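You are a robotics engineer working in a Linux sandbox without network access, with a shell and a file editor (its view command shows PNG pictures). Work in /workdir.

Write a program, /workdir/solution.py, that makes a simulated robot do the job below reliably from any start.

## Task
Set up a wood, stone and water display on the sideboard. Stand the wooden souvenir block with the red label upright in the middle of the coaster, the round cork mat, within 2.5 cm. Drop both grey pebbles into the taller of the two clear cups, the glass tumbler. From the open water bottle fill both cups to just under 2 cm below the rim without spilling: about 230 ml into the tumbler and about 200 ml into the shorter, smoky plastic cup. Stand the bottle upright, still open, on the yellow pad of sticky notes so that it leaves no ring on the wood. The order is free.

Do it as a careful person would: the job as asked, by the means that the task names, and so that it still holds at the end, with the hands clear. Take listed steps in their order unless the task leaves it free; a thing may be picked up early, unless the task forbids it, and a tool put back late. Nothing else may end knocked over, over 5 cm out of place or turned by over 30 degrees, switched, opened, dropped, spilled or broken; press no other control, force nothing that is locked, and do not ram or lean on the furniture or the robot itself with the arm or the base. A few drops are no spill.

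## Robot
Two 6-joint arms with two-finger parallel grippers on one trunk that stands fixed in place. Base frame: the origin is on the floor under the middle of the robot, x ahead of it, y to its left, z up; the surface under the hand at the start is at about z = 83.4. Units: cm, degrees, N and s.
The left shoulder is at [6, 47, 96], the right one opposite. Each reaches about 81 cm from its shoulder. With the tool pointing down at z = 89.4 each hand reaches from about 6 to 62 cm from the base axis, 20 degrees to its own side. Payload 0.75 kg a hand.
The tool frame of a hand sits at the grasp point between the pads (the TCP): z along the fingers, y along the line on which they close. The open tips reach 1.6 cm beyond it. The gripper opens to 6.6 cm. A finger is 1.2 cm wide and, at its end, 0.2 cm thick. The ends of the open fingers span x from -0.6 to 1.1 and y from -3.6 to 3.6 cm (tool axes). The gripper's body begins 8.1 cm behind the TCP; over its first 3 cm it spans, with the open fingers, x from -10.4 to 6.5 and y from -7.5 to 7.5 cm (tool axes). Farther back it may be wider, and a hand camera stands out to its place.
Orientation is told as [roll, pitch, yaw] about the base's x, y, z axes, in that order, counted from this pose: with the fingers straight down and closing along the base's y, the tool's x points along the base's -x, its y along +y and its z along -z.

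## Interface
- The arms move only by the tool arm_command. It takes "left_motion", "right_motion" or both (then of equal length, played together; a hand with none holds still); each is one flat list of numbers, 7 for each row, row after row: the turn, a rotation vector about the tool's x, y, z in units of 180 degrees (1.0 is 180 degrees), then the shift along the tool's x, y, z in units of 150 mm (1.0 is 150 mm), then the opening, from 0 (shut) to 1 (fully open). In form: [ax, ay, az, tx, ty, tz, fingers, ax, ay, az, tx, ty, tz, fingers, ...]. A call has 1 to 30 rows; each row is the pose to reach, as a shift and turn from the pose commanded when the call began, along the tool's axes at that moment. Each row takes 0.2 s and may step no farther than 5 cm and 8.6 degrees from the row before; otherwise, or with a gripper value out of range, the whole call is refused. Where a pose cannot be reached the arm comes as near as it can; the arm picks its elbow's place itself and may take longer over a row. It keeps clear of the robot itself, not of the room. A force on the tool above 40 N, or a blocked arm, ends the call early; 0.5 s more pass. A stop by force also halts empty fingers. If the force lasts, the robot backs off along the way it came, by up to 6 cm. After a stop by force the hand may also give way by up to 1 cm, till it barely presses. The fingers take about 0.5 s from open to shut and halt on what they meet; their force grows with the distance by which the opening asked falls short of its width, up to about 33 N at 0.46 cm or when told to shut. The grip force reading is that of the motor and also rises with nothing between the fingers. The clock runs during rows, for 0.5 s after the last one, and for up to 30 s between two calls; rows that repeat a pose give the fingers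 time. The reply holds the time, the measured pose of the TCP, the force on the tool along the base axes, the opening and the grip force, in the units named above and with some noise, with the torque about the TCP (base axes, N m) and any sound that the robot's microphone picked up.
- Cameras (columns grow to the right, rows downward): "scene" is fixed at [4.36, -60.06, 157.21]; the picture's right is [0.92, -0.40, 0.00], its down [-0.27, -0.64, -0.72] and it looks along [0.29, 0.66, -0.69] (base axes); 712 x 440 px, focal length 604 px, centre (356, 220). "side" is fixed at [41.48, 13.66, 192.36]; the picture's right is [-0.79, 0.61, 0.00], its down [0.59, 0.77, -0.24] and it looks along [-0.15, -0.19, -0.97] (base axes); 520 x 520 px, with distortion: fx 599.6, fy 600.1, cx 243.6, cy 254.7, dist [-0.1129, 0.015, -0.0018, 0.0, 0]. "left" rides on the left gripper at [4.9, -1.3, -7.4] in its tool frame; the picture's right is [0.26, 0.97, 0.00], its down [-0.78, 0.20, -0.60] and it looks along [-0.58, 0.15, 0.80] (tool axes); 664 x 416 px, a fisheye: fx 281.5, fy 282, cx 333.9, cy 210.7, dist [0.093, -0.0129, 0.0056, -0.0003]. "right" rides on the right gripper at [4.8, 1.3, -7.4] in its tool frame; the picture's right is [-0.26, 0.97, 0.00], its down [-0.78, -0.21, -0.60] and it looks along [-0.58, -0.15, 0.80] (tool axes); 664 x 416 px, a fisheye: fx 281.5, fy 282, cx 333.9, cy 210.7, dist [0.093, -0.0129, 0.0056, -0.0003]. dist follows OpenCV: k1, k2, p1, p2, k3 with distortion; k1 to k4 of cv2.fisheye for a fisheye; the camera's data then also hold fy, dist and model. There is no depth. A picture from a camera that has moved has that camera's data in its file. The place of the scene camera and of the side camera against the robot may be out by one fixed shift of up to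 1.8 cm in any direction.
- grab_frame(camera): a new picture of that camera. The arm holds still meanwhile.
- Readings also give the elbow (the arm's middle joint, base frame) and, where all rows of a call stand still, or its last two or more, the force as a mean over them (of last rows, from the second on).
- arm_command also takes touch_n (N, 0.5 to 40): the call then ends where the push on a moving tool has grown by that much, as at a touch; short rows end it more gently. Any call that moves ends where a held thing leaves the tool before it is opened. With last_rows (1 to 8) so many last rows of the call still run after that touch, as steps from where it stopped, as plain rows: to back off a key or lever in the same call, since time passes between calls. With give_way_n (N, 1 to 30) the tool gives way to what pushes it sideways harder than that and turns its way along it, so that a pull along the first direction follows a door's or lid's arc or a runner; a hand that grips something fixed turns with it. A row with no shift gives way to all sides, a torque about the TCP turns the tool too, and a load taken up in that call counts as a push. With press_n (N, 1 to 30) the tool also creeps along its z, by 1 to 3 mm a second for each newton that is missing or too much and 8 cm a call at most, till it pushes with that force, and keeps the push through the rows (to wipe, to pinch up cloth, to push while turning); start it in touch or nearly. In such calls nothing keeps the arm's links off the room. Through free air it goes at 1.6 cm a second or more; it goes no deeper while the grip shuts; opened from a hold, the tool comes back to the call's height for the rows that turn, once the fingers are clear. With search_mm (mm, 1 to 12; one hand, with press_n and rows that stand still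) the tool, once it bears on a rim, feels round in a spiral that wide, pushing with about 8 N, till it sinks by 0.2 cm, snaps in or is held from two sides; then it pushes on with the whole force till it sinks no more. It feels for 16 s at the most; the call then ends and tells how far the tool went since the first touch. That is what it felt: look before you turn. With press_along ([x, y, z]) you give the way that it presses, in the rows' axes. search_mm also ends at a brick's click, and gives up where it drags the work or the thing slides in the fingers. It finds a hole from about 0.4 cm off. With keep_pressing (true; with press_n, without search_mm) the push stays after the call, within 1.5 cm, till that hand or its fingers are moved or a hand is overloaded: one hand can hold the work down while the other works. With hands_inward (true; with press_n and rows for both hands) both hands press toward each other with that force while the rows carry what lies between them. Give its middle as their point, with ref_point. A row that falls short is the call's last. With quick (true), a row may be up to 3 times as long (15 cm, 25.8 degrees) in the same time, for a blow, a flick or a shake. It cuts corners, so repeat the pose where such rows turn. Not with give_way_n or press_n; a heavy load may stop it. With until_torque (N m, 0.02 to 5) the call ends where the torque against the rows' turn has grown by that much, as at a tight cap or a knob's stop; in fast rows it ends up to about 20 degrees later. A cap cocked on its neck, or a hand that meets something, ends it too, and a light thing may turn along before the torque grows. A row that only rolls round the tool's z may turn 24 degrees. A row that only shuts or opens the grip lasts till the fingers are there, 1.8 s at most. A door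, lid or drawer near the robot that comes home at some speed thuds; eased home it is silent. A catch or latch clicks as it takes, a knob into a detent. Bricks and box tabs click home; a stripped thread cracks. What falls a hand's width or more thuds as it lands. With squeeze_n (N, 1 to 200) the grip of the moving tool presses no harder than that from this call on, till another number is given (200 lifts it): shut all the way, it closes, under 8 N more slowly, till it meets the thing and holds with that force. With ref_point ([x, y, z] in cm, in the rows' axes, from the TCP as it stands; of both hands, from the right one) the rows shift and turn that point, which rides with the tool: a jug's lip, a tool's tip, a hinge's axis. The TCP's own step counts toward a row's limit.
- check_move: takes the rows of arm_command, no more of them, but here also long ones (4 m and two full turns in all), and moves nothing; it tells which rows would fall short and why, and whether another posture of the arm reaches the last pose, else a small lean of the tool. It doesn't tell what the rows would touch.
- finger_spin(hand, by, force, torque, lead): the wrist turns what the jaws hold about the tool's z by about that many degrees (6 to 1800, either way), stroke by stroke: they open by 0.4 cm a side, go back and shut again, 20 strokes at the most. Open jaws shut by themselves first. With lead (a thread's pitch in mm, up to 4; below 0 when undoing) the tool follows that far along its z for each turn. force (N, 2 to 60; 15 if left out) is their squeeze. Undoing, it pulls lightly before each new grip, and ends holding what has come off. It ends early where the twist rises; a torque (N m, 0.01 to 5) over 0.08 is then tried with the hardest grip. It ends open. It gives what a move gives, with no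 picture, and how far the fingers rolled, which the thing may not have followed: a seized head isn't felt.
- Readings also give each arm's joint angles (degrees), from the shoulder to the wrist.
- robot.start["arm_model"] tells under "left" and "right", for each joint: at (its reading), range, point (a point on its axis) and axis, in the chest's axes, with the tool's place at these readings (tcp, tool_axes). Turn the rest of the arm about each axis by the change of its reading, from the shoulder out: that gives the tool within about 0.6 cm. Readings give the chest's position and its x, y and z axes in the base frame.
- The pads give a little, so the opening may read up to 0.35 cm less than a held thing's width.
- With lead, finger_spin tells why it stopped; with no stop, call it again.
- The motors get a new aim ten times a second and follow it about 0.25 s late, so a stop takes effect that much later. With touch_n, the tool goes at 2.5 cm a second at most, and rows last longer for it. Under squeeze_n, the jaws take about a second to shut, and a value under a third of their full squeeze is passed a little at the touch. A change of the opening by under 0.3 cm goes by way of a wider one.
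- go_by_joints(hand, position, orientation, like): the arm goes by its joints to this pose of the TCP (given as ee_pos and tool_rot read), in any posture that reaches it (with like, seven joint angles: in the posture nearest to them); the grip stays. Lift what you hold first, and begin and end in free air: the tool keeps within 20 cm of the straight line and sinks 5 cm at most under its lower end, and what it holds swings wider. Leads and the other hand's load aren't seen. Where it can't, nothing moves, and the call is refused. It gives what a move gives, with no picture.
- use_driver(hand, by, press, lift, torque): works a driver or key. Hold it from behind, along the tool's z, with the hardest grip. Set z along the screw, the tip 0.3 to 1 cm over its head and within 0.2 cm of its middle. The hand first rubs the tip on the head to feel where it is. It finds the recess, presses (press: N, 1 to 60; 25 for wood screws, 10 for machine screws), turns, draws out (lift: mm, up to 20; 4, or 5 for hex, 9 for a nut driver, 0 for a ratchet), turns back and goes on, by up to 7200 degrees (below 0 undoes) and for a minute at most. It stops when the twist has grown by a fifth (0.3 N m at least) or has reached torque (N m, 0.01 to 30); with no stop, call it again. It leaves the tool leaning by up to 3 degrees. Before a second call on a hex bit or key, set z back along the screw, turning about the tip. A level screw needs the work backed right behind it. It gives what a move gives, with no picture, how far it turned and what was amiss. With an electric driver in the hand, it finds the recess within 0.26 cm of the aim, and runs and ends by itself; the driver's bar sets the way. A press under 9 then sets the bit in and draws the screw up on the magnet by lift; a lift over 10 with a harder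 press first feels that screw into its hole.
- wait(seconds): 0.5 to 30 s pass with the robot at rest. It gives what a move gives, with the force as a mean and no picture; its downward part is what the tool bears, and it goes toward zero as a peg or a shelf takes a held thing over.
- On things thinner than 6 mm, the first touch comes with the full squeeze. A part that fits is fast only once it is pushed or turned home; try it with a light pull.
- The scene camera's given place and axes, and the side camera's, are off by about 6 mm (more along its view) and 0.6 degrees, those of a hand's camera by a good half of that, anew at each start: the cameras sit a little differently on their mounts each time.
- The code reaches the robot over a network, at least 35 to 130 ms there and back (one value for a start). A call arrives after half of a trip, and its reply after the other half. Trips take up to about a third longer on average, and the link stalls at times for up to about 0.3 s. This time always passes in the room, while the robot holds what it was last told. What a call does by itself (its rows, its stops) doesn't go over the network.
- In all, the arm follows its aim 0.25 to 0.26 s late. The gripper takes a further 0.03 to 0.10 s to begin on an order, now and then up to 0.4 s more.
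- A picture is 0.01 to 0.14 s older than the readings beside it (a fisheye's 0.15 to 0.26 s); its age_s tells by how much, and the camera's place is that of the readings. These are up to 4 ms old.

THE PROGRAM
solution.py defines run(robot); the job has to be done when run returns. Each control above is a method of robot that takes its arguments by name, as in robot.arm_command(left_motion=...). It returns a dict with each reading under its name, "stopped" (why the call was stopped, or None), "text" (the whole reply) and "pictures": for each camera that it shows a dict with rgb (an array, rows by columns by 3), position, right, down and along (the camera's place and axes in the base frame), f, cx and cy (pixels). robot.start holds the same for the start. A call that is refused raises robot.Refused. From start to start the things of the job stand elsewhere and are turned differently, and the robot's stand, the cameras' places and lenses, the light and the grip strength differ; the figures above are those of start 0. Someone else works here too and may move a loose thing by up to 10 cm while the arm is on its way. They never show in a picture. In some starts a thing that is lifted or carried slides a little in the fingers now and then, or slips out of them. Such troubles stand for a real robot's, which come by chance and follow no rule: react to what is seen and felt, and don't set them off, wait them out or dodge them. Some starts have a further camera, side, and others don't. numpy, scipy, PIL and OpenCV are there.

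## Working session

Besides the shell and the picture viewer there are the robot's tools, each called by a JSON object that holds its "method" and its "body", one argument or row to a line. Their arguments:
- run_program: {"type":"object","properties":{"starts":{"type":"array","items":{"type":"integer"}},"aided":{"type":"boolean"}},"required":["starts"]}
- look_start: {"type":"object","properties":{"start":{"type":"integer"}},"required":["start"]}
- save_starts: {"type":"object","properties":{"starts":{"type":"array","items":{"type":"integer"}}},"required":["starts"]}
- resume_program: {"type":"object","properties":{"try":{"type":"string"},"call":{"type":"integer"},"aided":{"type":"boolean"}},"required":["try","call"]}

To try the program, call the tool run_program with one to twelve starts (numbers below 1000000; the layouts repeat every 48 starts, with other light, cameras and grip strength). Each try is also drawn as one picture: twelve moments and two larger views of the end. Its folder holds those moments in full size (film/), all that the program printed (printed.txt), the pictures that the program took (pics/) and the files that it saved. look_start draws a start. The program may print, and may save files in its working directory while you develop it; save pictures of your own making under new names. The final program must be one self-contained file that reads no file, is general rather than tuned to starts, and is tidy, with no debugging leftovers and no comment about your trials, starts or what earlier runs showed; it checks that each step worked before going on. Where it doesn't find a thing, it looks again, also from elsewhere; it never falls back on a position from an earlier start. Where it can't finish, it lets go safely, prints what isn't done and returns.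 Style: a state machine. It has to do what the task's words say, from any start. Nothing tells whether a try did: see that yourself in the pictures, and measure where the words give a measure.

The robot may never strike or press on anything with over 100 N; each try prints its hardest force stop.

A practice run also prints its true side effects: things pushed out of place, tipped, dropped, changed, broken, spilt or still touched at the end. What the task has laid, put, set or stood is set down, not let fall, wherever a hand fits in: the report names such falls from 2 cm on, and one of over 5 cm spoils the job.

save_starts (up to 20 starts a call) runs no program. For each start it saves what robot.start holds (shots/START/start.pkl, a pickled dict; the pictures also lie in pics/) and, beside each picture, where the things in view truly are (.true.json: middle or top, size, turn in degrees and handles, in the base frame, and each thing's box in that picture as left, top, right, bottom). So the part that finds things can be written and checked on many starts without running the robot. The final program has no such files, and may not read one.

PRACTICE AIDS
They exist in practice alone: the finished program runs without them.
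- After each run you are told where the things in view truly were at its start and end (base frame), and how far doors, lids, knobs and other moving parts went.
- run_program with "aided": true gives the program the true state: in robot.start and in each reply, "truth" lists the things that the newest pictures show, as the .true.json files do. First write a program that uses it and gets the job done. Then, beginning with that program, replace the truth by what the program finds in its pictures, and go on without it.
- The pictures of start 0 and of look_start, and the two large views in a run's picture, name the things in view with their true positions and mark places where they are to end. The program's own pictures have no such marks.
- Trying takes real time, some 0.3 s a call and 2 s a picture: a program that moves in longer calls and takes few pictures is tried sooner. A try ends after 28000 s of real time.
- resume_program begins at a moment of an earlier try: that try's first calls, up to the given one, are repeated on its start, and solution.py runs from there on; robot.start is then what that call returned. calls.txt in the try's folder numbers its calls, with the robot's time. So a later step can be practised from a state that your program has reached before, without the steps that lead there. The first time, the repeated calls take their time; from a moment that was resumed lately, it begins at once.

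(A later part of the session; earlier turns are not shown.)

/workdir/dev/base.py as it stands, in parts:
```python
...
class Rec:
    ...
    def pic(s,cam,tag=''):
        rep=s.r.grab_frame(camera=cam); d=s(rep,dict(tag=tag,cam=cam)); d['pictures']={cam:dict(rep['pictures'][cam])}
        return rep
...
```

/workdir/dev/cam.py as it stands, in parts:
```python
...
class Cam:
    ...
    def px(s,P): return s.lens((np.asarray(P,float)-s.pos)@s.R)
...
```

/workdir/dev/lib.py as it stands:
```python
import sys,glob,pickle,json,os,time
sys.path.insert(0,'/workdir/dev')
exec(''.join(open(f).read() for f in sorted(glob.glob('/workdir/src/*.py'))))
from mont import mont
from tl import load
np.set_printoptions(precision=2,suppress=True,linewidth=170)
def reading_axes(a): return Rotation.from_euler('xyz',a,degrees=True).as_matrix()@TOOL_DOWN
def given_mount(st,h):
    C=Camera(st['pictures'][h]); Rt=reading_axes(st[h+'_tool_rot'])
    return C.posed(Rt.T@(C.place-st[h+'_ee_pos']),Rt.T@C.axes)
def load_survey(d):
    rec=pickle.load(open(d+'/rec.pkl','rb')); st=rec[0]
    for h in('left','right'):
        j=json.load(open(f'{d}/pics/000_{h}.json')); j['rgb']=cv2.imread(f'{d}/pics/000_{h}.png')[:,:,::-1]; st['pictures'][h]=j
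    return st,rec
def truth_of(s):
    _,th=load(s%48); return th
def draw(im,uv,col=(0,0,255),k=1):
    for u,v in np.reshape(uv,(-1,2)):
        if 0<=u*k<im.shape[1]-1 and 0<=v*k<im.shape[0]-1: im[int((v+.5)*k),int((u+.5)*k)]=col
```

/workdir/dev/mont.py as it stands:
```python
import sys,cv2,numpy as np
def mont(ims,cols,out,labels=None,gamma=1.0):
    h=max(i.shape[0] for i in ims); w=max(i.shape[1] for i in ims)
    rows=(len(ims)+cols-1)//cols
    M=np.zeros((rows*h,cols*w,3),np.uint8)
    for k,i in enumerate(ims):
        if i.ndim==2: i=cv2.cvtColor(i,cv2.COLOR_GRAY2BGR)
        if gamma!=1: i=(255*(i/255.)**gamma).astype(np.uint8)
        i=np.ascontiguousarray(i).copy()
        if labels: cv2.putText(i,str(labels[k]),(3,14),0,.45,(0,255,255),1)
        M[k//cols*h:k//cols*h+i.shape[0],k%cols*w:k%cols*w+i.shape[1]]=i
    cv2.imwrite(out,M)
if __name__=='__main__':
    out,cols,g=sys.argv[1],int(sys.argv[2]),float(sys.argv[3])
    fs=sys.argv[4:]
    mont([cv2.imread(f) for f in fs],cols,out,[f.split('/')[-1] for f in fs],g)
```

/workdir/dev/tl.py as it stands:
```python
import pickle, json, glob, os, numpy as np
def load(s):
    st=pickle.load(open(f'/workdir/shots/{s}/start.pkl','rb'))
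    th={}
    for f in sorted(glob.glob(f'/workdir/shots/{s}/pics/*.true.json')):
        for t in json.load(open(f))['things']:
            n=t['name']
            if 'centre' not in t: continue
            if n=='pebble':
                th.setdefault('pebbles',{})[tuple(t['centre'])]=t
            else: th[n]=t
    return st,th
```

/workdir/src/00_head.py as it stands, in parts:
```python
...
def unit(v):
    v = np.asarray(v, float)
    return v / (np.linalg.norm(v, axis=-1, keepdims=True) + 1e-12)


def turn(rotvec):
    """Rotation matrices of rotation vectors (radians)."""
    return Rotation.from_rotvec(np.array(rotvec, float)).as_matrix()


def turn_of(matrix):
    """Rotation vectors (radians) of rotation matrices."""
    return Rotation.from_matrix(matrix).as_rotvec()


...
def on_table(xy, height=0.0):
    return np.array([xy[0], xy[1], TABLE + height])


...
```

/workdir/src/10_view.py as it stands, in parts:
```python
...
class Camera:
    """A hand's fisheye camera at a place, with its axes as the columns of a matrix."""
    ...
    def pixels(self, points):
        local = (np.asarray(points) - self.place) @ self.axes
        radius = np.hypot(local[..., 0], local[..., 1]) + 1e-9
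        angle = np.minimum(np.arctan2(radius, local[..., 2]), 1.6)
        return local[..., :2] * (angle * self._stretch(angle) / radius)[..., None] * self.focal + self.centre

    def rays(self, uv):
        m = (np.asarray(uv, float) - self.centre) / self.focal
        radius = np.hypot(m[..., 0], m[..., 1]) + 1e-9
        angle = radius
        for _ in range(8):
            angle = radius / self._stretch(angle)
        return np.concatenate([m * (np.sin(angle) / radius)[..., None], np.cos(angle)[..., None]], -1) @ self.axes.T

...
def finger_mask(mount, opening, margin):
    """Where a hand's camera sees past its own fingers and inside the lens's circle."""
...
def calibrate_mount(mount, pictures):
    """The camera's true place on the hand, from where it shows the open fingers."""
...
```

View /workdir/v/a.png

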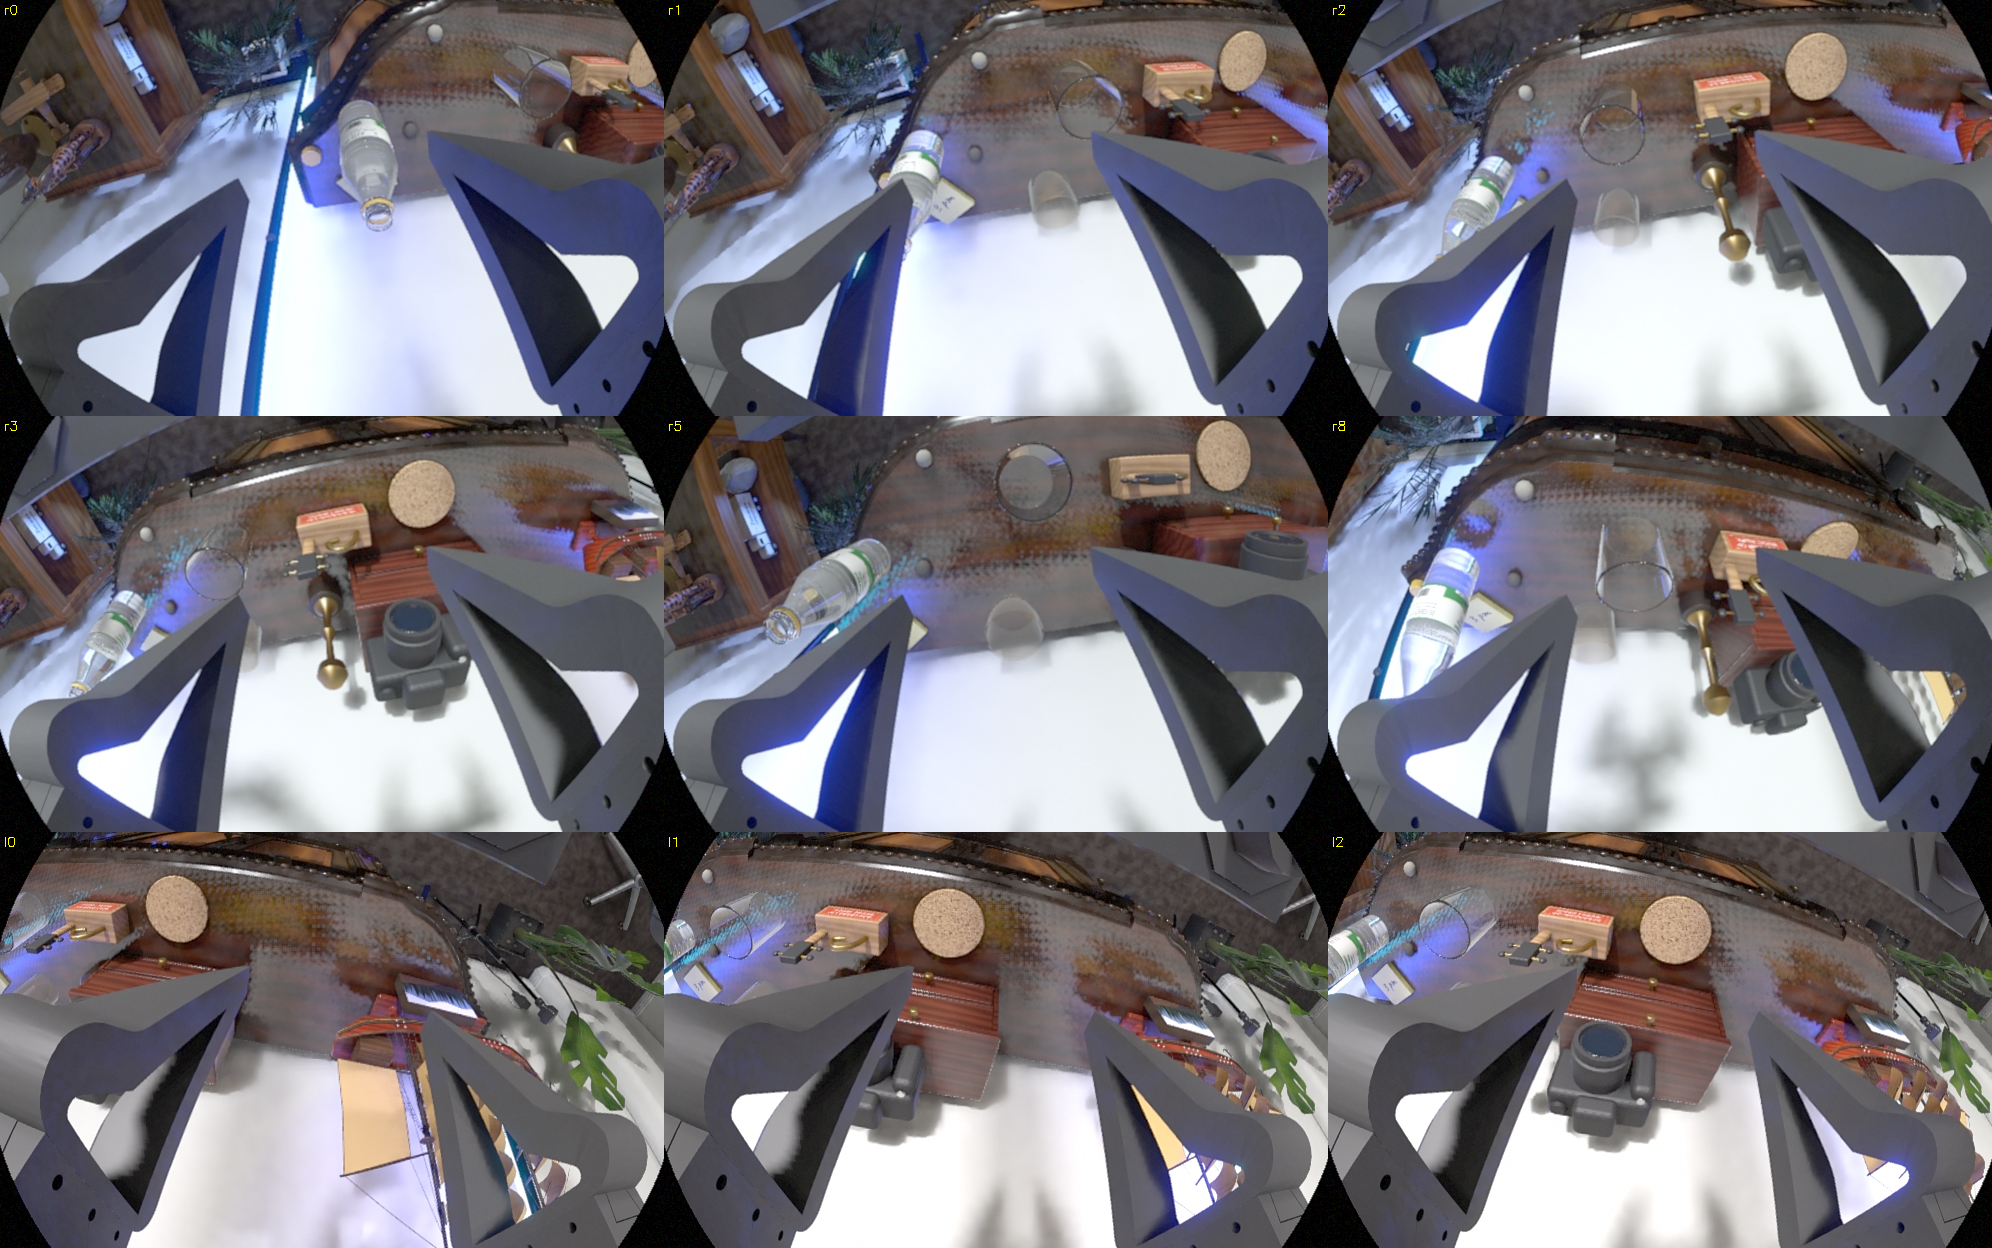

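```bash
cd /workdir && cat > dev/t8.py <<'E'
exec(open('/workdir/dev/lib.py').read())
import itertools
gt=pickle.load(open('v/gt.pkl','rb'))
def feats(C,rgb,mask):
    g=np.log(rgb.astype(np.float32).mean(2)+14); g=cv2.GaussianBlur(g,(0,0),.6)
    g=np.clip((g-np.log(14))*86,0,255).astype(np.uint8)
    k,d=cv2.SIFT_create(1500,3,.015,10).detectAndCompute(g,mask)
    d=np.sqrt(d/d.sum(1,keepdims=True))
    return C.rays(np.array([p.pt for p in k])),d
def gap(pa,ra,pb,rb):
    n=unit(pb-pa); c=np.cross(ra,rb)
    e=(c*n).sum(-1); den=np.sqrt((np.cross(ra,n)**2).sum(-1)+(np.cross(rb,n)**2).sum(-1))
    return e/den
for s in (100,101,102,103):
    st,rec=load_survey(f'runs/007_start{s}'); V=[]
    for h in('right','left'):
        m=given_mount(st,h); Ps=[r for r in rec[1:] if h in r['pictures'] and r['extra']['tag']!='rshut']
        c=calibrate_mount(m,[r['pictures'][h]['rgb'] for r in Ps[:2]]); mask=finger_mask(c,6.6,6)
        for r in Ps:
            C=Camera(r['pictures'][h]); rgb=r['pictures'][h]['rgb']; Rt=C.axes@m.axes.T; tcp=C.place-Rt@m.place; C.place=tcp+Rt@c.place
            V.append(dict(h=h,C=C,tcp=tcp,tag=r['extra']['tag'],f=feats(C,rgb,mask)))
    t0=time.time(); M=[]
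    for i,j in itertools.combinations(range(len(V)),2):
        a,b=V[i],V[j]; D=np.linalg.norm(a['C'].place-b['C'].place)
        if D>36: continue
        S=a['f'][1]@b['f'][1].T; k=S.argmax(1); o=np.partition(S,-2,1); d1=np.sqrt(np.maximum(2-2*o[:,-1],0)); d2=np.sqrt(2-2*o[:,-2])
        ok=(d1<.8*d2)&(S.argmax(0)[k]==np.arange(len(k)))
        ra,rb=a['f'][0][ok],b['f'][0][k[ok]]
        g=gap(a['C'].place,ra,b['C'].place,rb); ok=(abs(g)<.09)&((ra*rb).sum(1)<.998)
        if ok.sum()>5: M.append((i,j,ra[ok],rb[ok]))
    I=np.concatenate([[m[0]]*len(m[2]) for m in M]); J=np.concatenate([[m[1]]*len(m[2]) for m in M]); A=np.vstack([m[2] for m in M]); B=np.vstack([m[3] for m in M])
    H=np.array([v['h']=='left' for v in V]).astype(int); T=np.array([v['tcp'] for v in V]); O=np.array([v['C'].place for v in V])-T; n=len(V)
    def un(x):
        sh=x[:12].reshape(2,6); dv=x[12:].reshape(n,6); e=sh[H]+dv; return sh,dv,e
    def res(x,sig):
        sh,dv,e=un(x); R=turn(e[:,:3]); P=T+np.einsum('nij,nj->ni',R,O)+e[:,3:]
        g=gap(P[I],np.einsum('nij,nj->ni',R[I],A),P[J],np.einsum('nij,nj->ni',R[J],B))/sig
        g=g/np.sqrt(1+g*g/4)*.7
        return np.r_[g,(sh/[.06,.06,.06,.5,.5,.5]).ravel(),(dv/[.017,.012,.012,.25,.25,.25]).ravel()]
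    x=np.zeros(12+6*n)
    for sig in(.02,.008,.003,.002): r=least_squares(res,x,args=(sig,),max_nfev=15); x=r.x
    sh,dv,e=un(x); print(s,len(I),'inl',(abs(r.fun[:len(I)])<1).sum(),'t',time.time()-t0,'shared',np.degrees(sh[:,:3]).ravel(),sh[:,3:].ravel())
    for k,v in enumerate(V):
        G=gt[s,v['tag']][0]; w=turn_of(G.axes@v['C'].axes.T)
        if s<102: print(' ',v['tag'],((I==k)|(J==k)).sum(),np.degrees(e[k,:3]),'gt',np.degrees(w),'diff',np.degrees(e[k,:3]-w),e[k,3:])
E
python dev/t8.py
```

```text
100 2224 inl 1724 t 3.9900810718536377 shared [ 1.1  -3.41  2.69  0.45 -2.38 -2.78] [-0.58  0.33 -0.05  0.58 -0.33  0.05]
  r0 337 [-0.89 -3.65  2.74] gt [-0.81 -3.09  3.96] diff [-0.08 -0.57 -1.22] [-0.48  0.03 -0.1 ]
  r1 545 [ 0.96 -3.57  2.4 ] gt [ 1.02 -2.39  3.67] diff [-0.07 -1.19 -1.27] [-0.5  -0.43 -0.18]
  r2 543 [ 1.73 -2.92  2.85] gt [ 2.19 -1.75  4.19] diff [-0.47 -1.17 -1.34] [-0.47  0.01 -0.28]
  r3 453 [ 2.74 -3.3   2.81] gt [ 3.2  -1.89  4.34] diff [-0.46 -1.41 -1.54] [-0.72  0.72  0.11]
  r4 419 [ 2.6  -3.34  2.66] gt [ 3.07 -2.07  4.08] diff [-0.47 -1.27 -1.41] [-0.61  0.61 -0.02]
  r5 377 [ 1.83 -3.94  2.77] gt [ 1.48 -2.5   4.12] diff [ 0.35 -1.44 -1.34] [-1.01  0.65 -0.01]
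  r6 298 [ 0.64 -3.67  3.11] gt [ 2.8  -3.61  7.7 ] diff [-2.16 -0.06 -4.59] [-0.62  0.77 -0.14]
  r7 121 [-0.81 -3.42  1.56] gt [-0.82 -1.79  2.88] diff [ 0.01 -1.63 -1.32] [-0.33  0.25  0.1 ]
  r8 116 [ 1.17 -2.98  3.37] gt [ 1.22 -1.59  4.54] diff [-0.05 -1.39 -1.17] [-0.63  0.4   0.07]
  l0 139 [ 0.81 -2.35 -2.7 ] gt [-0.41 -1.75 -1.62] diff [ 1.21 -0.6  -1.09] [ 0.98 -0.28  0.15]
  l1 312 [ 0.53 -2.45 -2.75] gt [ 0.46 -1.55 -1.46] diff [ 0.07 -0.89 -1.29] [ 0.72  0.06 -0.07]
  l2 355 [ 0.37 -2.28 -2.71] gt [ 0.43 -1.52 -1.39] diff [-0.06 -0.76 -1.32] [ 0.28 -0.43 -0.14]
  l3 290 [ 0.11 -2.44 -2.16] gt [-0.41 -0.94 -1.07] diff [ 0.52 -1.5  -1.09] [ 0.28 -0.15  0.16]
  l4 143 [ 0.45 -2.5  -3.69] gt [-0.72 -3.08 -2.67] diff [ 1.17  0.58 -1.02] [ 0.79 -0.9   0.17]
101 2245 inl 1792 t 4.10756516456604 shared [ 0.62  1.79 -1.   -0.74  1.06 -0.03] [-0.05 -0.33 -0.08  0.05  0.33  0.08]
  r0 336 [ 1.48  1.43 -0.54] gt [ 0.72  1.74 -0.45] diff [ 0.76 -0.31 -0.09] [-0.13 -0.08 -0.21]
  r1 616 [ 0.78  1.87 -1.12] gt [ 1.42  1.81 -0.64] diff [-0.64  0.06 -0.48] [-0.21 -0.59 -0.1 ]
  r2 557 [ 0.21  1.91 -1.07] gt [ 0.2   1.48 -1.07] diff [ 0.01  0.43 -0.  ] [-0.03 -0.61 -0.02]
  r3 325 [ 0.    1.65 -0.64] gt [-0.13  1.59 -0.59] diff [ 0.14  0.06 -0.05] [ 0.02 -0.3   0.04]
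  r4 353 [-0.09  1.64 -0.71] gt [-0.61  2.57 -0.79] diff [ 0.53 -0.92  0.08] [ 0.08 -0.22 -0.  ]
  r5 433 [ 0.44  1.69 -0.93] gt [-0.13  1.4  -0.74] diff [ 0.57  0.29 -0.18] [-0.06 -0.07 -0.14]
  r6 294 [ 1.27  1.5  -0.84] gt [ 1.32  1.4  -1.42] diff [-0.05  0.1   0.58] [ 0.08 -0.22  0.05]
  r7 198 [ 1.23  2.3  -1.5 ] gt [ 1.1   3.03 -1.69] diff [ 0.12 -0.74  0.19] [-0.06 -0.4  -0.23]
  r8 266 [ 0.28  2.16 -1.7 ] gt [ 0.23  3.01 -1.7 ] diff [ 0.05 -0.85  0.01] [-0.11 -0.56 -0.14]
  l0 176 [-0.77  0.66  0.07] gt [-0.71 -0.03  0.19] diff [-0.05  0.69 -0.12] [0.08 0.36 0.02]
  l1 246 [-0.71  0.92 -0.05] gt [-0.98  1.1  -0.06] diff [ 0.27 -0.18  0.  ] [0.04 0.49 0.05]
  l2 311 [-0.85  0.89 -0.4 ] gt [-0.51  0.13 -0.27] diff [-0.34  0.76 -0.14] [0.06 0.43 0.05]
  l3 251 [-0.54  1.3   0.28] gt [-0.57  1.5   0.51] diff [ 0.04 -0.2  -0.23] [-0.12  0.48  0.13]
  l4 128 [-0.87  1.56 -0.04] gt [-2.08  2.31 -0.92] diff [ 1.21 -0.75  0.88] [ 0.18 -0.03  0.18]
102 1941 inl 1455 t 2.7165534496307373 shared [-0.29 -1.17  0.32 -0.03  3.29  1.6 ] [-0.11 -0.52 -0.13  0.11  0.52  0.13]
103 2290 inl 1802 t 3.907938003540039 shared [-0.24 -1.09 -4.46 -0.42  2.5  -3.65] [-0.11 -0.03 -0.18  0.11  0.03  0.18]
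```

```bash
cd /workdir && rm -f v/a.png
cat > dev/t9.py <<'E'
exec(open('/workdir/dev/lib.py').read())
from cam import Cam
rec=pickle.load(open('runs/006_start2/rec.pkl','rb'))
BOX=[((-3,3),(-7.5,7.5),(-11.1,-8.1)),((-10.4,-3),(-2.3,2.3),(-13,-8.1)),((3,6.5),(-.5,3),(-10,-7.4)),((-2.5,2.5),(-2.5,2.5),(-20,-11))]
def box(b):
    c=np.array([[x,y,z] for x in b[0] for y in b[1] for z in b[2]]); E=[(i,j) for i in range(8) for j in range(i) if (c[i]!=c[j]).sum()==1]
    return np.vstack([np.linspace(c[i],c[j],25) for i,j in E])
ims=[];last=None
def crop(pic,last,h,k=3,r=90):
    C=Cam(pic); p=np.array(last[h+'_ee_pos']); R=reading_axes(last[h+'_tool_rot'])
    im=cv2.resize((255*(pic['rgb'][:,:,::-1]/255.)**.55).astype(np.uint8),None,fx=k,fy=k,interpolation=cv2.INTER_CUBIC)
    for b in BOX: draw(im,C.px(box(b)@R.T+p),(0,0,255),k)
    c=(C.px(p-R[:,2]*10)*k).astype(int); im=cv2.copyMakeBorder(im,r*k,r*k,r*k,r*k,0)
    return im[c[1]:c[1]+2*r*k,c[0]:c[0]+2*r*k]
for r in rec:
    if 'right_ee_pos' in r: last=r
    e=r.get('extra') or {}
    if e.get('tag') in('s54','s78','endscene','endside'): ims.append(crop(r['pictures'][e['cam']],last,'right'))
st,_=load(0)
ims.append(crop(st['pictures']['scene'],st,'right')); ims.append(crop(st['pictures']['side'],st,'left'))
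mont(ims,3,'v/a.png')
E
python dev/t9.py
```

```text
Traceback (most recent call last):
  File "/workdir/dev/t9.py", line 20, in <module>
    ims.append(crop(st['pictures']['scene'],st,'right')); ims.append(crop(st['pictures']['side'],st,'left'))
                                                                     ~~~~^^^^^^^^^^^^^^^^^^^^^^^^^^^^^^^^^^
  File "/workdir/dev/t9.py", line 12, in crop
    for b in BOX: draw(im,C.px(box(b)@R.T+p),(0,0,255),k)
                  ~~~~^^^^^^^^^^^^^^^^^^^^^^^^^^^^^^^^^^^
  File "<string>", line 20, in draw
IndexError: index 1560 is out of bounds for axis 0 with size 1560
```

View /workdir/v/a.png

```text
The path /workdir/v/a.png does not exist. Please provide a valid path.
```

```bash
cd /workdir && sed -i 's/if 0<=u\*k<im.shape\[1\]-1 and 0<=v\*k<im.shape\[0\]-1/if 0<=(u+.5)*k<im.shape[1]-1 and 0<=(v+.5)*k<im.shape[0]-1/' dev/lib.py && python dev/t9.py
```

```text
(no output)
```

View /workdir/v/a.png

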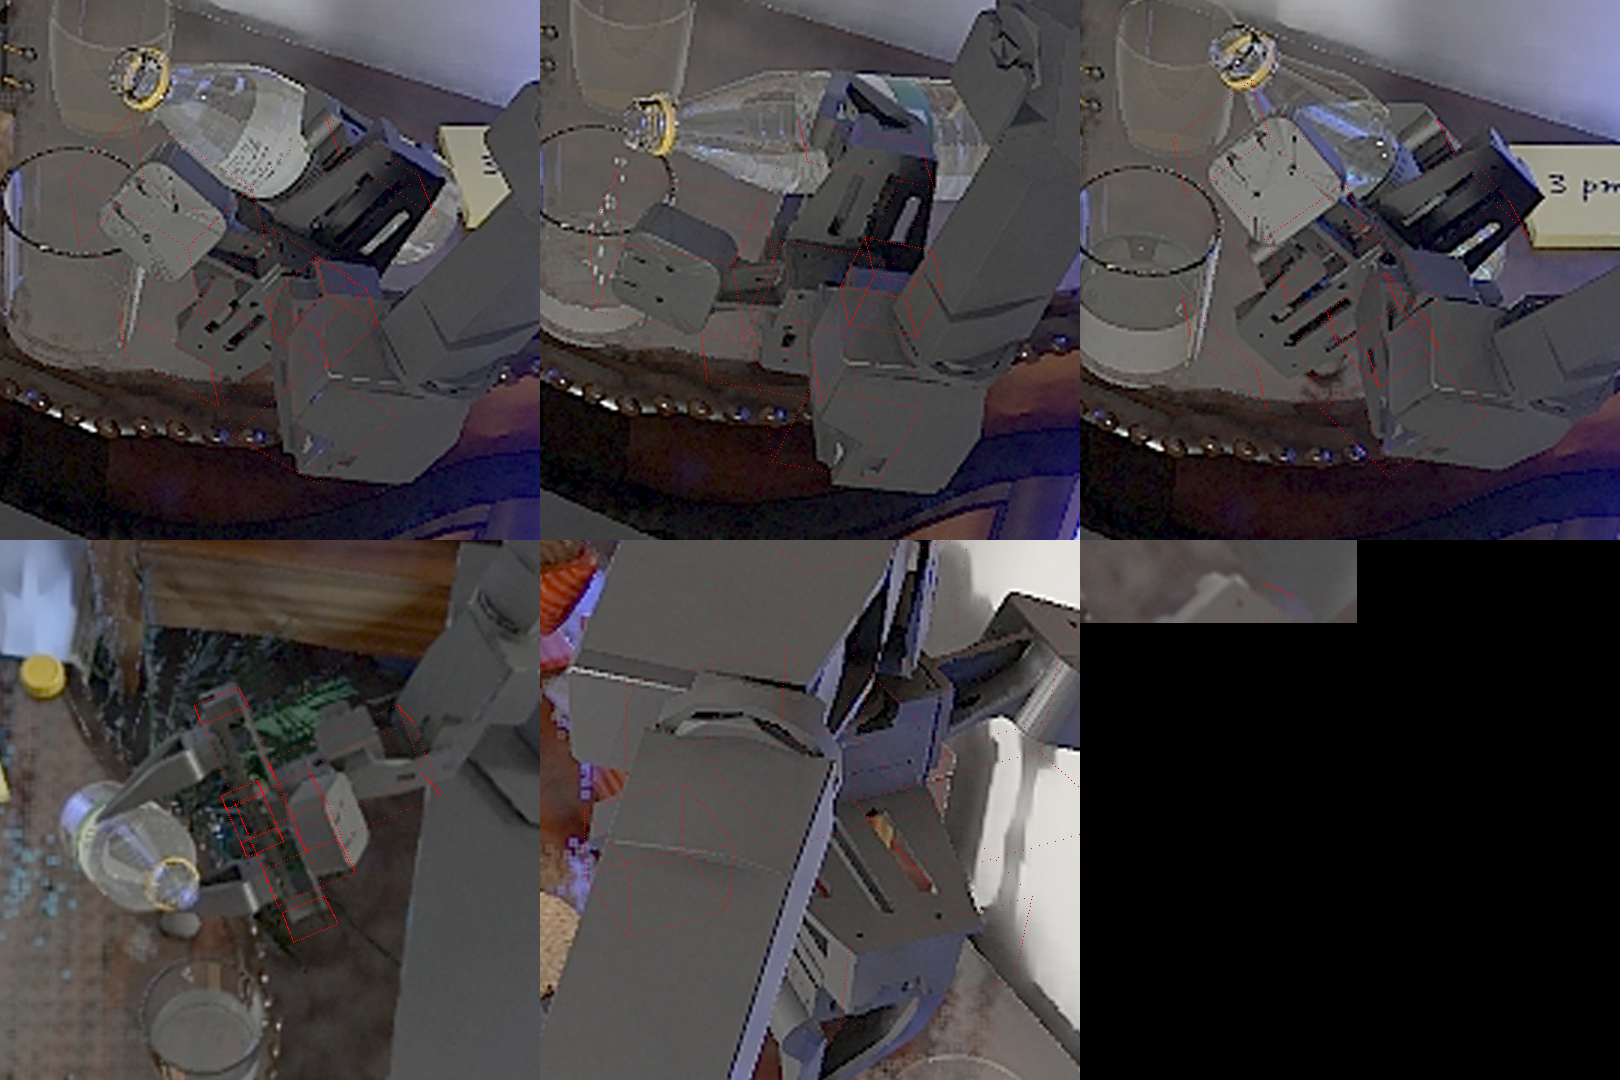

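```bash
cd /workdir && cat > dev/t10.py <<'E'
exec(open('/workdir/dev/lib.py').read())
st,th=load(0); print({k:(v.get('size') if k!='pebbles' else 0) for k,v in th.items()})
print(json.load(open('shots/0/pics/000_scene.true.json')).keys())
for s in range(48):
    st,th=load(s); c=lambda n:np.array(th[n]['centre'][:2]) if n in th else np.array([np.nan]*2)
    ch=[k for k in th if 'chest' in k and 'lid' not in k][0]; o=c(ch); f=lambda v:'%5.1f,%5.1f'%tuple(v)
    x0=np.array([o[0]-50.7,0])
    print('%2d'%s,'ch',f(o),'blk',f(c('wooden souvenir block')-x0),'co',f(c('coaster')-x0),'tum',f(c('tumbler')-x0),'cup',f(c('clear pen cup')-x0),'bot',f(c('water bottle')-x0),'pad',f(c('sticky notes')-x0),'%4d'%th['sticky notes']['yaw'],'lid',f(c('lid')-x0),'peb',*[f(np.array(k[:2])-x0) for k in th['pebbles']])
E
python dev/t10.py
```

```text
{'wooden souvenir block': [11.8, 5.0, 12.5], 'pebbles': 0, 'tumbler': [8.0, 7.8, 9.2], 'water bottle': [6.4, 6.4, 21.3], 'clear pen cup': [7.6, 7.4, 7.5], 'sticky notes': [7.6, 7.6, 1.0], 'model ship': [46.5, 14.3, 40.3], 'forest picture block': [11.6, 2.0, 7.9], 'keepsake chest lid': None, 'camera': [12.8, 11.3, 10.0], 'lid': [3.2, 3.2, 1.3], 'brass trophy': [6.0, 6.0, 19.4], 'coaster': [10.0, 10.0, 0.6], 'keepsake chest': [22.0, 13.5, 11.1]}
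dict_keys(['time_s', 'things'])
 0 ch  50.7, 22.6 blk  28.3,  3.5 co  32.8, 19.7 tum  29.6,-10.9 cup  46.4, -8.8 bot  33.6,-28.8 pad  47.6,-19.3  152 lid  47.0,-37.2 peb  36.8, -9.6  38.4,-14.3
 1 ch  50.7, 31.9 blk  39.3,  2.9 co  35.3, 36.4 tum  29.7, -0.8 cup  49.4,  4.0 bot  43.6,-18.6 pad  54.9,-17.8  -84 lid  47.0,-28.0 peb  35.3, -8.5  27.2,-12.1Traceback (most recent call last):
  File "/workdir/dev/t10.py", line 6, in <module>
    ch=[k for k in th if 'chest' in k and 'lid' not in k][0]; o=c(ch); f=lambda v:'%5.1f,%5.1f'%tuple(v)
       ~~~~~~~~~~~~~~~~~~~~~~~~~~~~~~~~~~~~~~~~~~~~~~~~~~^^^
IndexError: list index out of range
```

```bash
cd /workdir && cat > dev/layouts.py <<'E'
exec(open('/workdir/dev/lib.py').read())
L={}
for s in range(48):
    st,th=load(s); T={}
    for s2 in (s,s+48):
        if s2>59: continue
        for f in glob.glob(f'shots/{s2}/pics/*.true.json'):
            for t in json.load(open(f))['things']:
                p=t.get('centre',t.get('top'))
                if p is not None and t['name']!='pebble': T[t['name']]=(np.array(p[:2]),t.get('yaw'))
    if 'keepsake chest' not in T:
        T['keepsake chest']=(T['brass trophy'][0]+[.7,15.7],0) if 'brass trophy' in T else (T['camera'][0]+[2.2,4.4],0)
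    g=lambda n:T[n][0] if n in T else np.array([np.nan]*2)
    L[s]=dict(chest=g('keepsake chest'),block=g('wooden souvenir block'),coaster=g('coaster'),tumbler=g('tumbler'),cup=g('clear pen cup'),bottle=g('water bottle'),pad=g('sticky notes'),padyaw=T['sticky notes'][1],lid=g('lid'),trophy=g('brass trophy'),ship=g('model ship'),pebbles=[(np.array(k[:2]),t['size'],t['yaw']) for k,t in th['pebbles'].items()])
    l=L[s]; o=l['chest']; f=lambda v:'%3.0f,%3.0f'%tuple(v-o)
    print('%2d'%s,'ch%3.0f,%3.0f'%tuple(o),*[n[:3]+f(l[n]) for n in('block','coaster','tumbler','cup','bottle','pad','lid','trophy')],'p',*[f(p[0]) for p in l['pebbles']])
pickle.dump(L,open('v/layouts.pkl','wb'))
E
python dev/layouts.py
```

```text
 0 ch 51, 23 blo-22,-19 coa-18, -3 tum-21,-34 cup -4,-31 bot-17,-51 pad -3,-42 lid -4,-60 tro -1,-16 p -14,-32 -12,-37
 1 ch 51, 32 blo-11,-29 coa-15,  4 tum-21,-33 cup -1,-28 bot -7,-50 pad  4,-50 lid -4,-60 tro -1,-16 p -15,-40 -24,-44
 2 ch 51, 16 blo-13,-20 coa-19, -2 tum-21,-32 cup -3,-27 bot-10,-48 pad  2,-51 lid -4,-60 tronan,nan p -17,-42   0,-39Traceback (most recent call last):
  File "/workdir/dev/layouts.py", line 12, in <module>
    T['keepsake chest']=(T['brass trophy'][0]+[.7,15.7],0) if 'brass trophy' in T else (T['camera'][0]+[2.2,4.4],0)
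                                                                                        ~^^^^^^^^^^
KeyError: 'camera'
```

```bash
cd /workdir && python - <<'E'
import re
s=open('dev/layouts.py').read()
s=s.replace("else (T['camera'][0]+[2.2,4.4],0)","else (T['camera'][0]+[2.2,4.4],0) if 'camera' in T else (T['lid'][0]+[3.7,59.8],0)")
open('dev/layouts.py','w').write(s)
E
python dev/layouts.py
```

```text
 0 ch 51, 23 blo-22,-19 coa-18, -3 tum-21,-34 cup -4,-31 bot-17,-51 pad -3,-42 lid -4,-60 tro -1,-16 p -14,-32 -12,-37
 1 ch 51, 32 blo-11,-29 coa-15,  4 tum-21,-33 cup -1,-28 bot -7,-50 pad  4,-50 lid -4,-60 tro -1,-16 p -15,-40 -24,-44
 2 ch 51, 16 blo-13,-20 coa-19, -2 tum-21,-32 cup -3,-27 bot-10,-48 pad  2,-51 lid -4,-60 tronan,nan p -17,-42   0,-39
 3 ch 56,  6 blo-11,-11 coa-16,  4 tum-17,-32 cup  4,-28 bot-10,-47 pad  4,-41 lid -4,-60 tronan,nan p -22,-39  -4,-43
 4 ch 51,  8 blo-13,-13 coa-16,  2 tum-14,-28 cup  4,-33 bot -8,-51 pad  3,-52 lid -4,-60 tro -1,-16 p  -5,-44 -20,-40
 5 ch 56, 29 blo-14,-16 coa-19, -1 tum-17,-32 cup -6,-32 bot-17,-54 pad -3,-50 lid -4,-60 tro -1,-16 p -22,-40 -15,-46
 6 ch 51, 21 blo-14,-16 coa-19,  5 tum-12,-31 cup -1,-28 bot-17,-42 pad  3,-43 lid -4,-60 tro -1,-16 p  -4,-41  -0,-51
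 7 ch 56, 10 blo-13,-16 coa-16,  5 tum-17,-32 cup -6,-32 bot-12,-50 pad -1,-45 lid -4,-60 tronan,nan p -17,-40 -20,-44
 8 ch 51, 20 blo-18, -7 coa-18,  7 tum-16,-32 cup  2,-28 bot-12,-61 pad  1,-43 lid -4,-60 tro -1,-16 p -22,-43 -10,-44
 9 ch 51,  7 blo-13,-20 coa-16,  0 tum-15,-33 cup -1,-26 bot -6,-53 pad  3,-37 lid -4,-60 tro -1,-16 p -16,-46 -21,-41
10 ch 51, 19 blo-13,-20 coa-19,  9 tum-20,-32 cup -0,-26 bot-11,-49 pad  2,-51 lid -4,-60 tro -1,-16 p -14,-42  -9,-33
11 ch 51, 32 blo-20,-19 coa-15,  2 tum-17,-32 cup -3,-35 bot-10,-51 pad -1,-50 lid -4,-60 tro -1,-16 p -20,-44 -16,-50
12 ch 51, 12 blo-13,-20 coa-15,  9 tum-11,-37 cup  4,-27 bot-11,-49 pad  2,-51 lid -4,-60 tro -1,-16 p -20,-44  -7,-29
13 ch 51, 10 blo-11,-17 coa-17,  8 tum-21,-26 cup  1,-27 bot-12,-38 pad -2,-39 lid -4,-60 tronan,nan p -15,-44 -19,-44
14 ch 51,  8 blo-13,-20 coa-16,  4 tum-20,-33 cup -4,-25 bot  0,-52 pad -8,-39 lid -4,-60 tro -1,-16 p -18,-44 -10,-56
15 ch 51, 19 blo-15,-17 coa-15,  4 tum-14,-29 cup -1,-29 bot-13,-53 pad -1,-41 lid -4,-60 tronan,nan p -21,-44   0,-50
16 ch 51, 27 blo-18,-12 coa-18,  3 tum-15,-33 cup -4,-35 bot-18,-47 pad  4,-51 lid -4,-60 tro -1,-16 p -17,-55 -10,-44
17 ch 51, 17 blo-13,-20 coa-15,  4 tum-13,-33 cup  1,-26 bot-10,-50 pad  4,-51 lid -4,-60 tro -1,-16 p -21,-30 -16,-42
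18 ch 51, 20 blo-16,-21 coa-20, -1 tum-11,-36 cup  2,-28 bot-11,-47 pad  3,-42 lid -4,-60 tro -1,-16 p -22,-30 -17,-51
19 ch 51, 15 blo-13,-20 coa-20, -5 tum-17,-33 cup -1,-28 bot-12,-51 pad  1,-46 lid -4,-60 tronan,nan p -23,-42  -1,-36
20 ch 64, 19 blo-16,-14 coa-18,  3 tum-22,-31 cup  0,-26 bot-12,-49 pad  1,-45 lidnan,nan tro -1,-16 p -14,-41   1,-36
21 ch 51, 24 blo-18,-18 coa-16,  1 tum-21,-33 cup  5,-27 bot  2,-53 pad -2,-37 lid -4,-60 tro -1,-16 p -23,-44 -12,-53
22 ch 47, 14 blo-12,-18 coa-15, -5 tum-17,-32 cup  2,-25 bot-10,-52 pad  5,-56 lid -4,-60 tro -1,-16 p  -7,-37 -18,-47
23 ch 51, 26 blo-20,-13 coa-14,  5 tum-20,-36 cup  4,-34 bot-16,-57 pad -7,-42 lid -4,-60 tro -1,-16 p -24,-46  -3,-51
24 ch 56, 20 blo-13,-16 coa-18, -1 tum-17,-36 cup  4,-28 bot-13,-57 pad  4,-55 lid -4,-60 tronan,nan p -21,-44   3,-39
25 ch 53, 19 blo-16,-17 coa-23, -1 tum-15,-32 cup  0,-29 bot-12,-58 pad  1,-41 lid -4,-60 tro -1,-16 p -24,-27  -2,-49
26 ch 47, 14 blo-16,-14 coa-15,  1 tum-18,-33 cup  3,-32 bot-13,-50 pad  5,-50 lid -4,-60 tronan,nan p -12,-41  -7,-43
27 ch 51, 13 blo-13,-20 coa-15,  0 tum-17,-32 cup -3,-25 bot-11,-51 pad  4,-47 lid -4,-60 tronan,nan p -21,-39   0,-37
28 ch 56, 15 blo-17,-17 coa-18,  3 tum-20,-30 cup -0,-36 bot-11,-52 pad -1,-47 lid -4,-60 tronan,nan p -16,-42 -10,-34
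29 ch 46, 14 blo-18,-15 coa-16, -1 tum-13,-34 cup  2,-26 bot -6,-51 pad  5,-43 lid -4,-60 tro -1,-16 p -17,-45 -10,-43
30 ch 51, 12 blo-13,-20 coa-20,  4 tum-17,-32 cup -1,-29 bot-11,-48 pad  5,-45 lid -4,-60 tronan,nan p -22,-40  -3,-52
31 ch 51, 24 blo-15,-20 coa-15,  9 tum-17,-32 cup  6,-30 bot -2,-53 pad  0,-42 lid -4,-60 tro -1,-16 p  -8,-48  -4,-29
32 ch 51, 21 blo-22,-16 coa-18,  3 tum-18,-33 cup -1,-29 bot-13,-57 pad  2,-50 lid -4,-60 tronan,nan p -13,-49 -24,-44
33 ch 51, 15 blo-22,-17 coa-19,  2 tum-17,-32 cup -0,-30 bot -7,-51 pad  3,-42 lid -4,-60 tro -1,-16 p -14,-39 -17,-50
34 ch 51, 20 blo-11,-17 coa-20,  2 tum-21,-30 cup -0,-29 bot -7,-48 pad  4,-54 lid -4,-60 tro -1,-16 p -14,-41 -10,-32
35 ch 51, 14 blo-18,-17 coa-17, -3 tum-16,-32 cup  3,-26 bot -0,-48 pad  1,-40 lid -4,-60 tro -1,-16 p -16,-50 -18,-41
36 ch 51, 12 blo-13,-20 coa-19, -4 tum-15,-32 cup -2,-31 bot-11,-48 pad  2,-46 lid -4,-60 tronan,nan p -17,-40 -11,-41
37 ch 47, 24 blo-18,-21 coa-15, -1 tum -8,-30 cup  5,-34 bot -8,-48 pad  2,-52 lid -4,-60 tro -1,-16 p -14,-39 -17,-47
38 ch 51, 27 blo-22,-18 coa-18,  5 tum-19,-34 cup -0,-28 bot-13,-53 pad  3,-50 lid -4,-60 tro -1,-16 p -14,-46  -6,-48
39 ch 51, 18 blo-14,-16 coa-19, -3 tum-17,-28 cup  5,-29 bot-11,-50 pad  1,-51 lid -4,-60 tronan,nan p -14,-40  -4,-41
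40 ch 53, 19 blo-13,-20 coa-18,  5 tum-23,-29 cup -4,-32 bot-13,-56 pad -7,-42 lid -4,-60 tro -1,-16 p -15,-40 -16,-46
41 ch 51, 24 blo-16,-18 coa-15,  5 tum-19,-30 cup -5,-25 bot-15,-58 pad  2,-44 lid -4,-60 tro -1,-16 p -16,-51  -7,-39
42 ch 47, 14 blo-16,-17 coa-15, -0 tum-17,-32 cup  3,-41 bot-10,-47 pad  5,-53 lid -4,-60 tro -1,-16 p -17,-40 -18,-45
43 ch 51, 22 blo-19,-16 coa-19,  2 tum-12,-29 cup  3,-28 bot-15,-49 pad  2,-48 lid -4,-60 tro -1,-16 p -20,-38  -7,-54
44 ch 52, 14 blo -9,-18 coa-17,  6 tum-17,-34 cup  2,-34 bot-13,-50 pad  1,-47 lid -4,-60 tro -1,-16 p -17,-43 -10,-34
45 ch 51, 17 blo-16,-23 coa-14,  5 tum-16,-36 cup -3,-24 bot-12,-54 pad -2,-46 lid -4,-60 tronan,nan p -14,-44  -2,-36
46 ch 51, 22 blo-13,-18 coa-20, -0 tum-18,-35 cup  1,-28 bot-13,-57 pad  0,-40 lid -4,-60 tro -1,-16 p -16,-44  -8,-47
47 ch 56, 20 blo-10,-22 coa-20, -2 tum-20,-37 cup  1,-34 bot-12,-62 pad  1,-45 lid -4,-60 tronan,nan p -21,-48  -8,-42
```

```bash
cd /workdir && rm -f v/a.png && cat > dev/t9.py <<'E'
exec(open('/workdir/dev/lib.py').read())
rec=pickle.load(open('runs/004_start2/rec.pkl','rb'))
th=truth_of(2); b=on_table(th['wooden souvenir block']['centre'],6); ims=[];lab=[]
def rect(C,rgb,b,half=9,n=440):
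    z=unit(b-C.place); x=unit(np.cross(z,UP)); y=np.cross(z,x); g=np.linspace(-half,half,n)
    P=b+g[None,:,None]*x+g[:,None,None]*y
    return cv2.remap(rgb[:,:,::-1].copy(),C.pixels(P).astype(np.float32),None,cv2.INTER_CUBIC)
for r in rec:
    e=r.get('extra') or {}
    if e.get('tag') in 'g h i j'.split() and e['cam'] in('left','right'):
        p=r['pictures'][e['cam']]; C=Camera(p); ims.append(rect(C,p['rgb'],b)); lab.append(e['tag']+str((C.place-b).round()))
gt=pickle.load(open('v/gt.pkl','rb'))
for k in ((100,'l4'),(100,'r4'),(102,'l3'),(101,'l3')):
    G,rgb,th,_=gt[k]; b=on_table(th['wooden souvenir block']['centre'],6); ims.append(rect(G,rgb,b)); lab.append(str((G.place-b).round()))
mont(ims,4,'v/a.png',lab,.65)
E
python dev/t9.py
```

```text
(no output)
```

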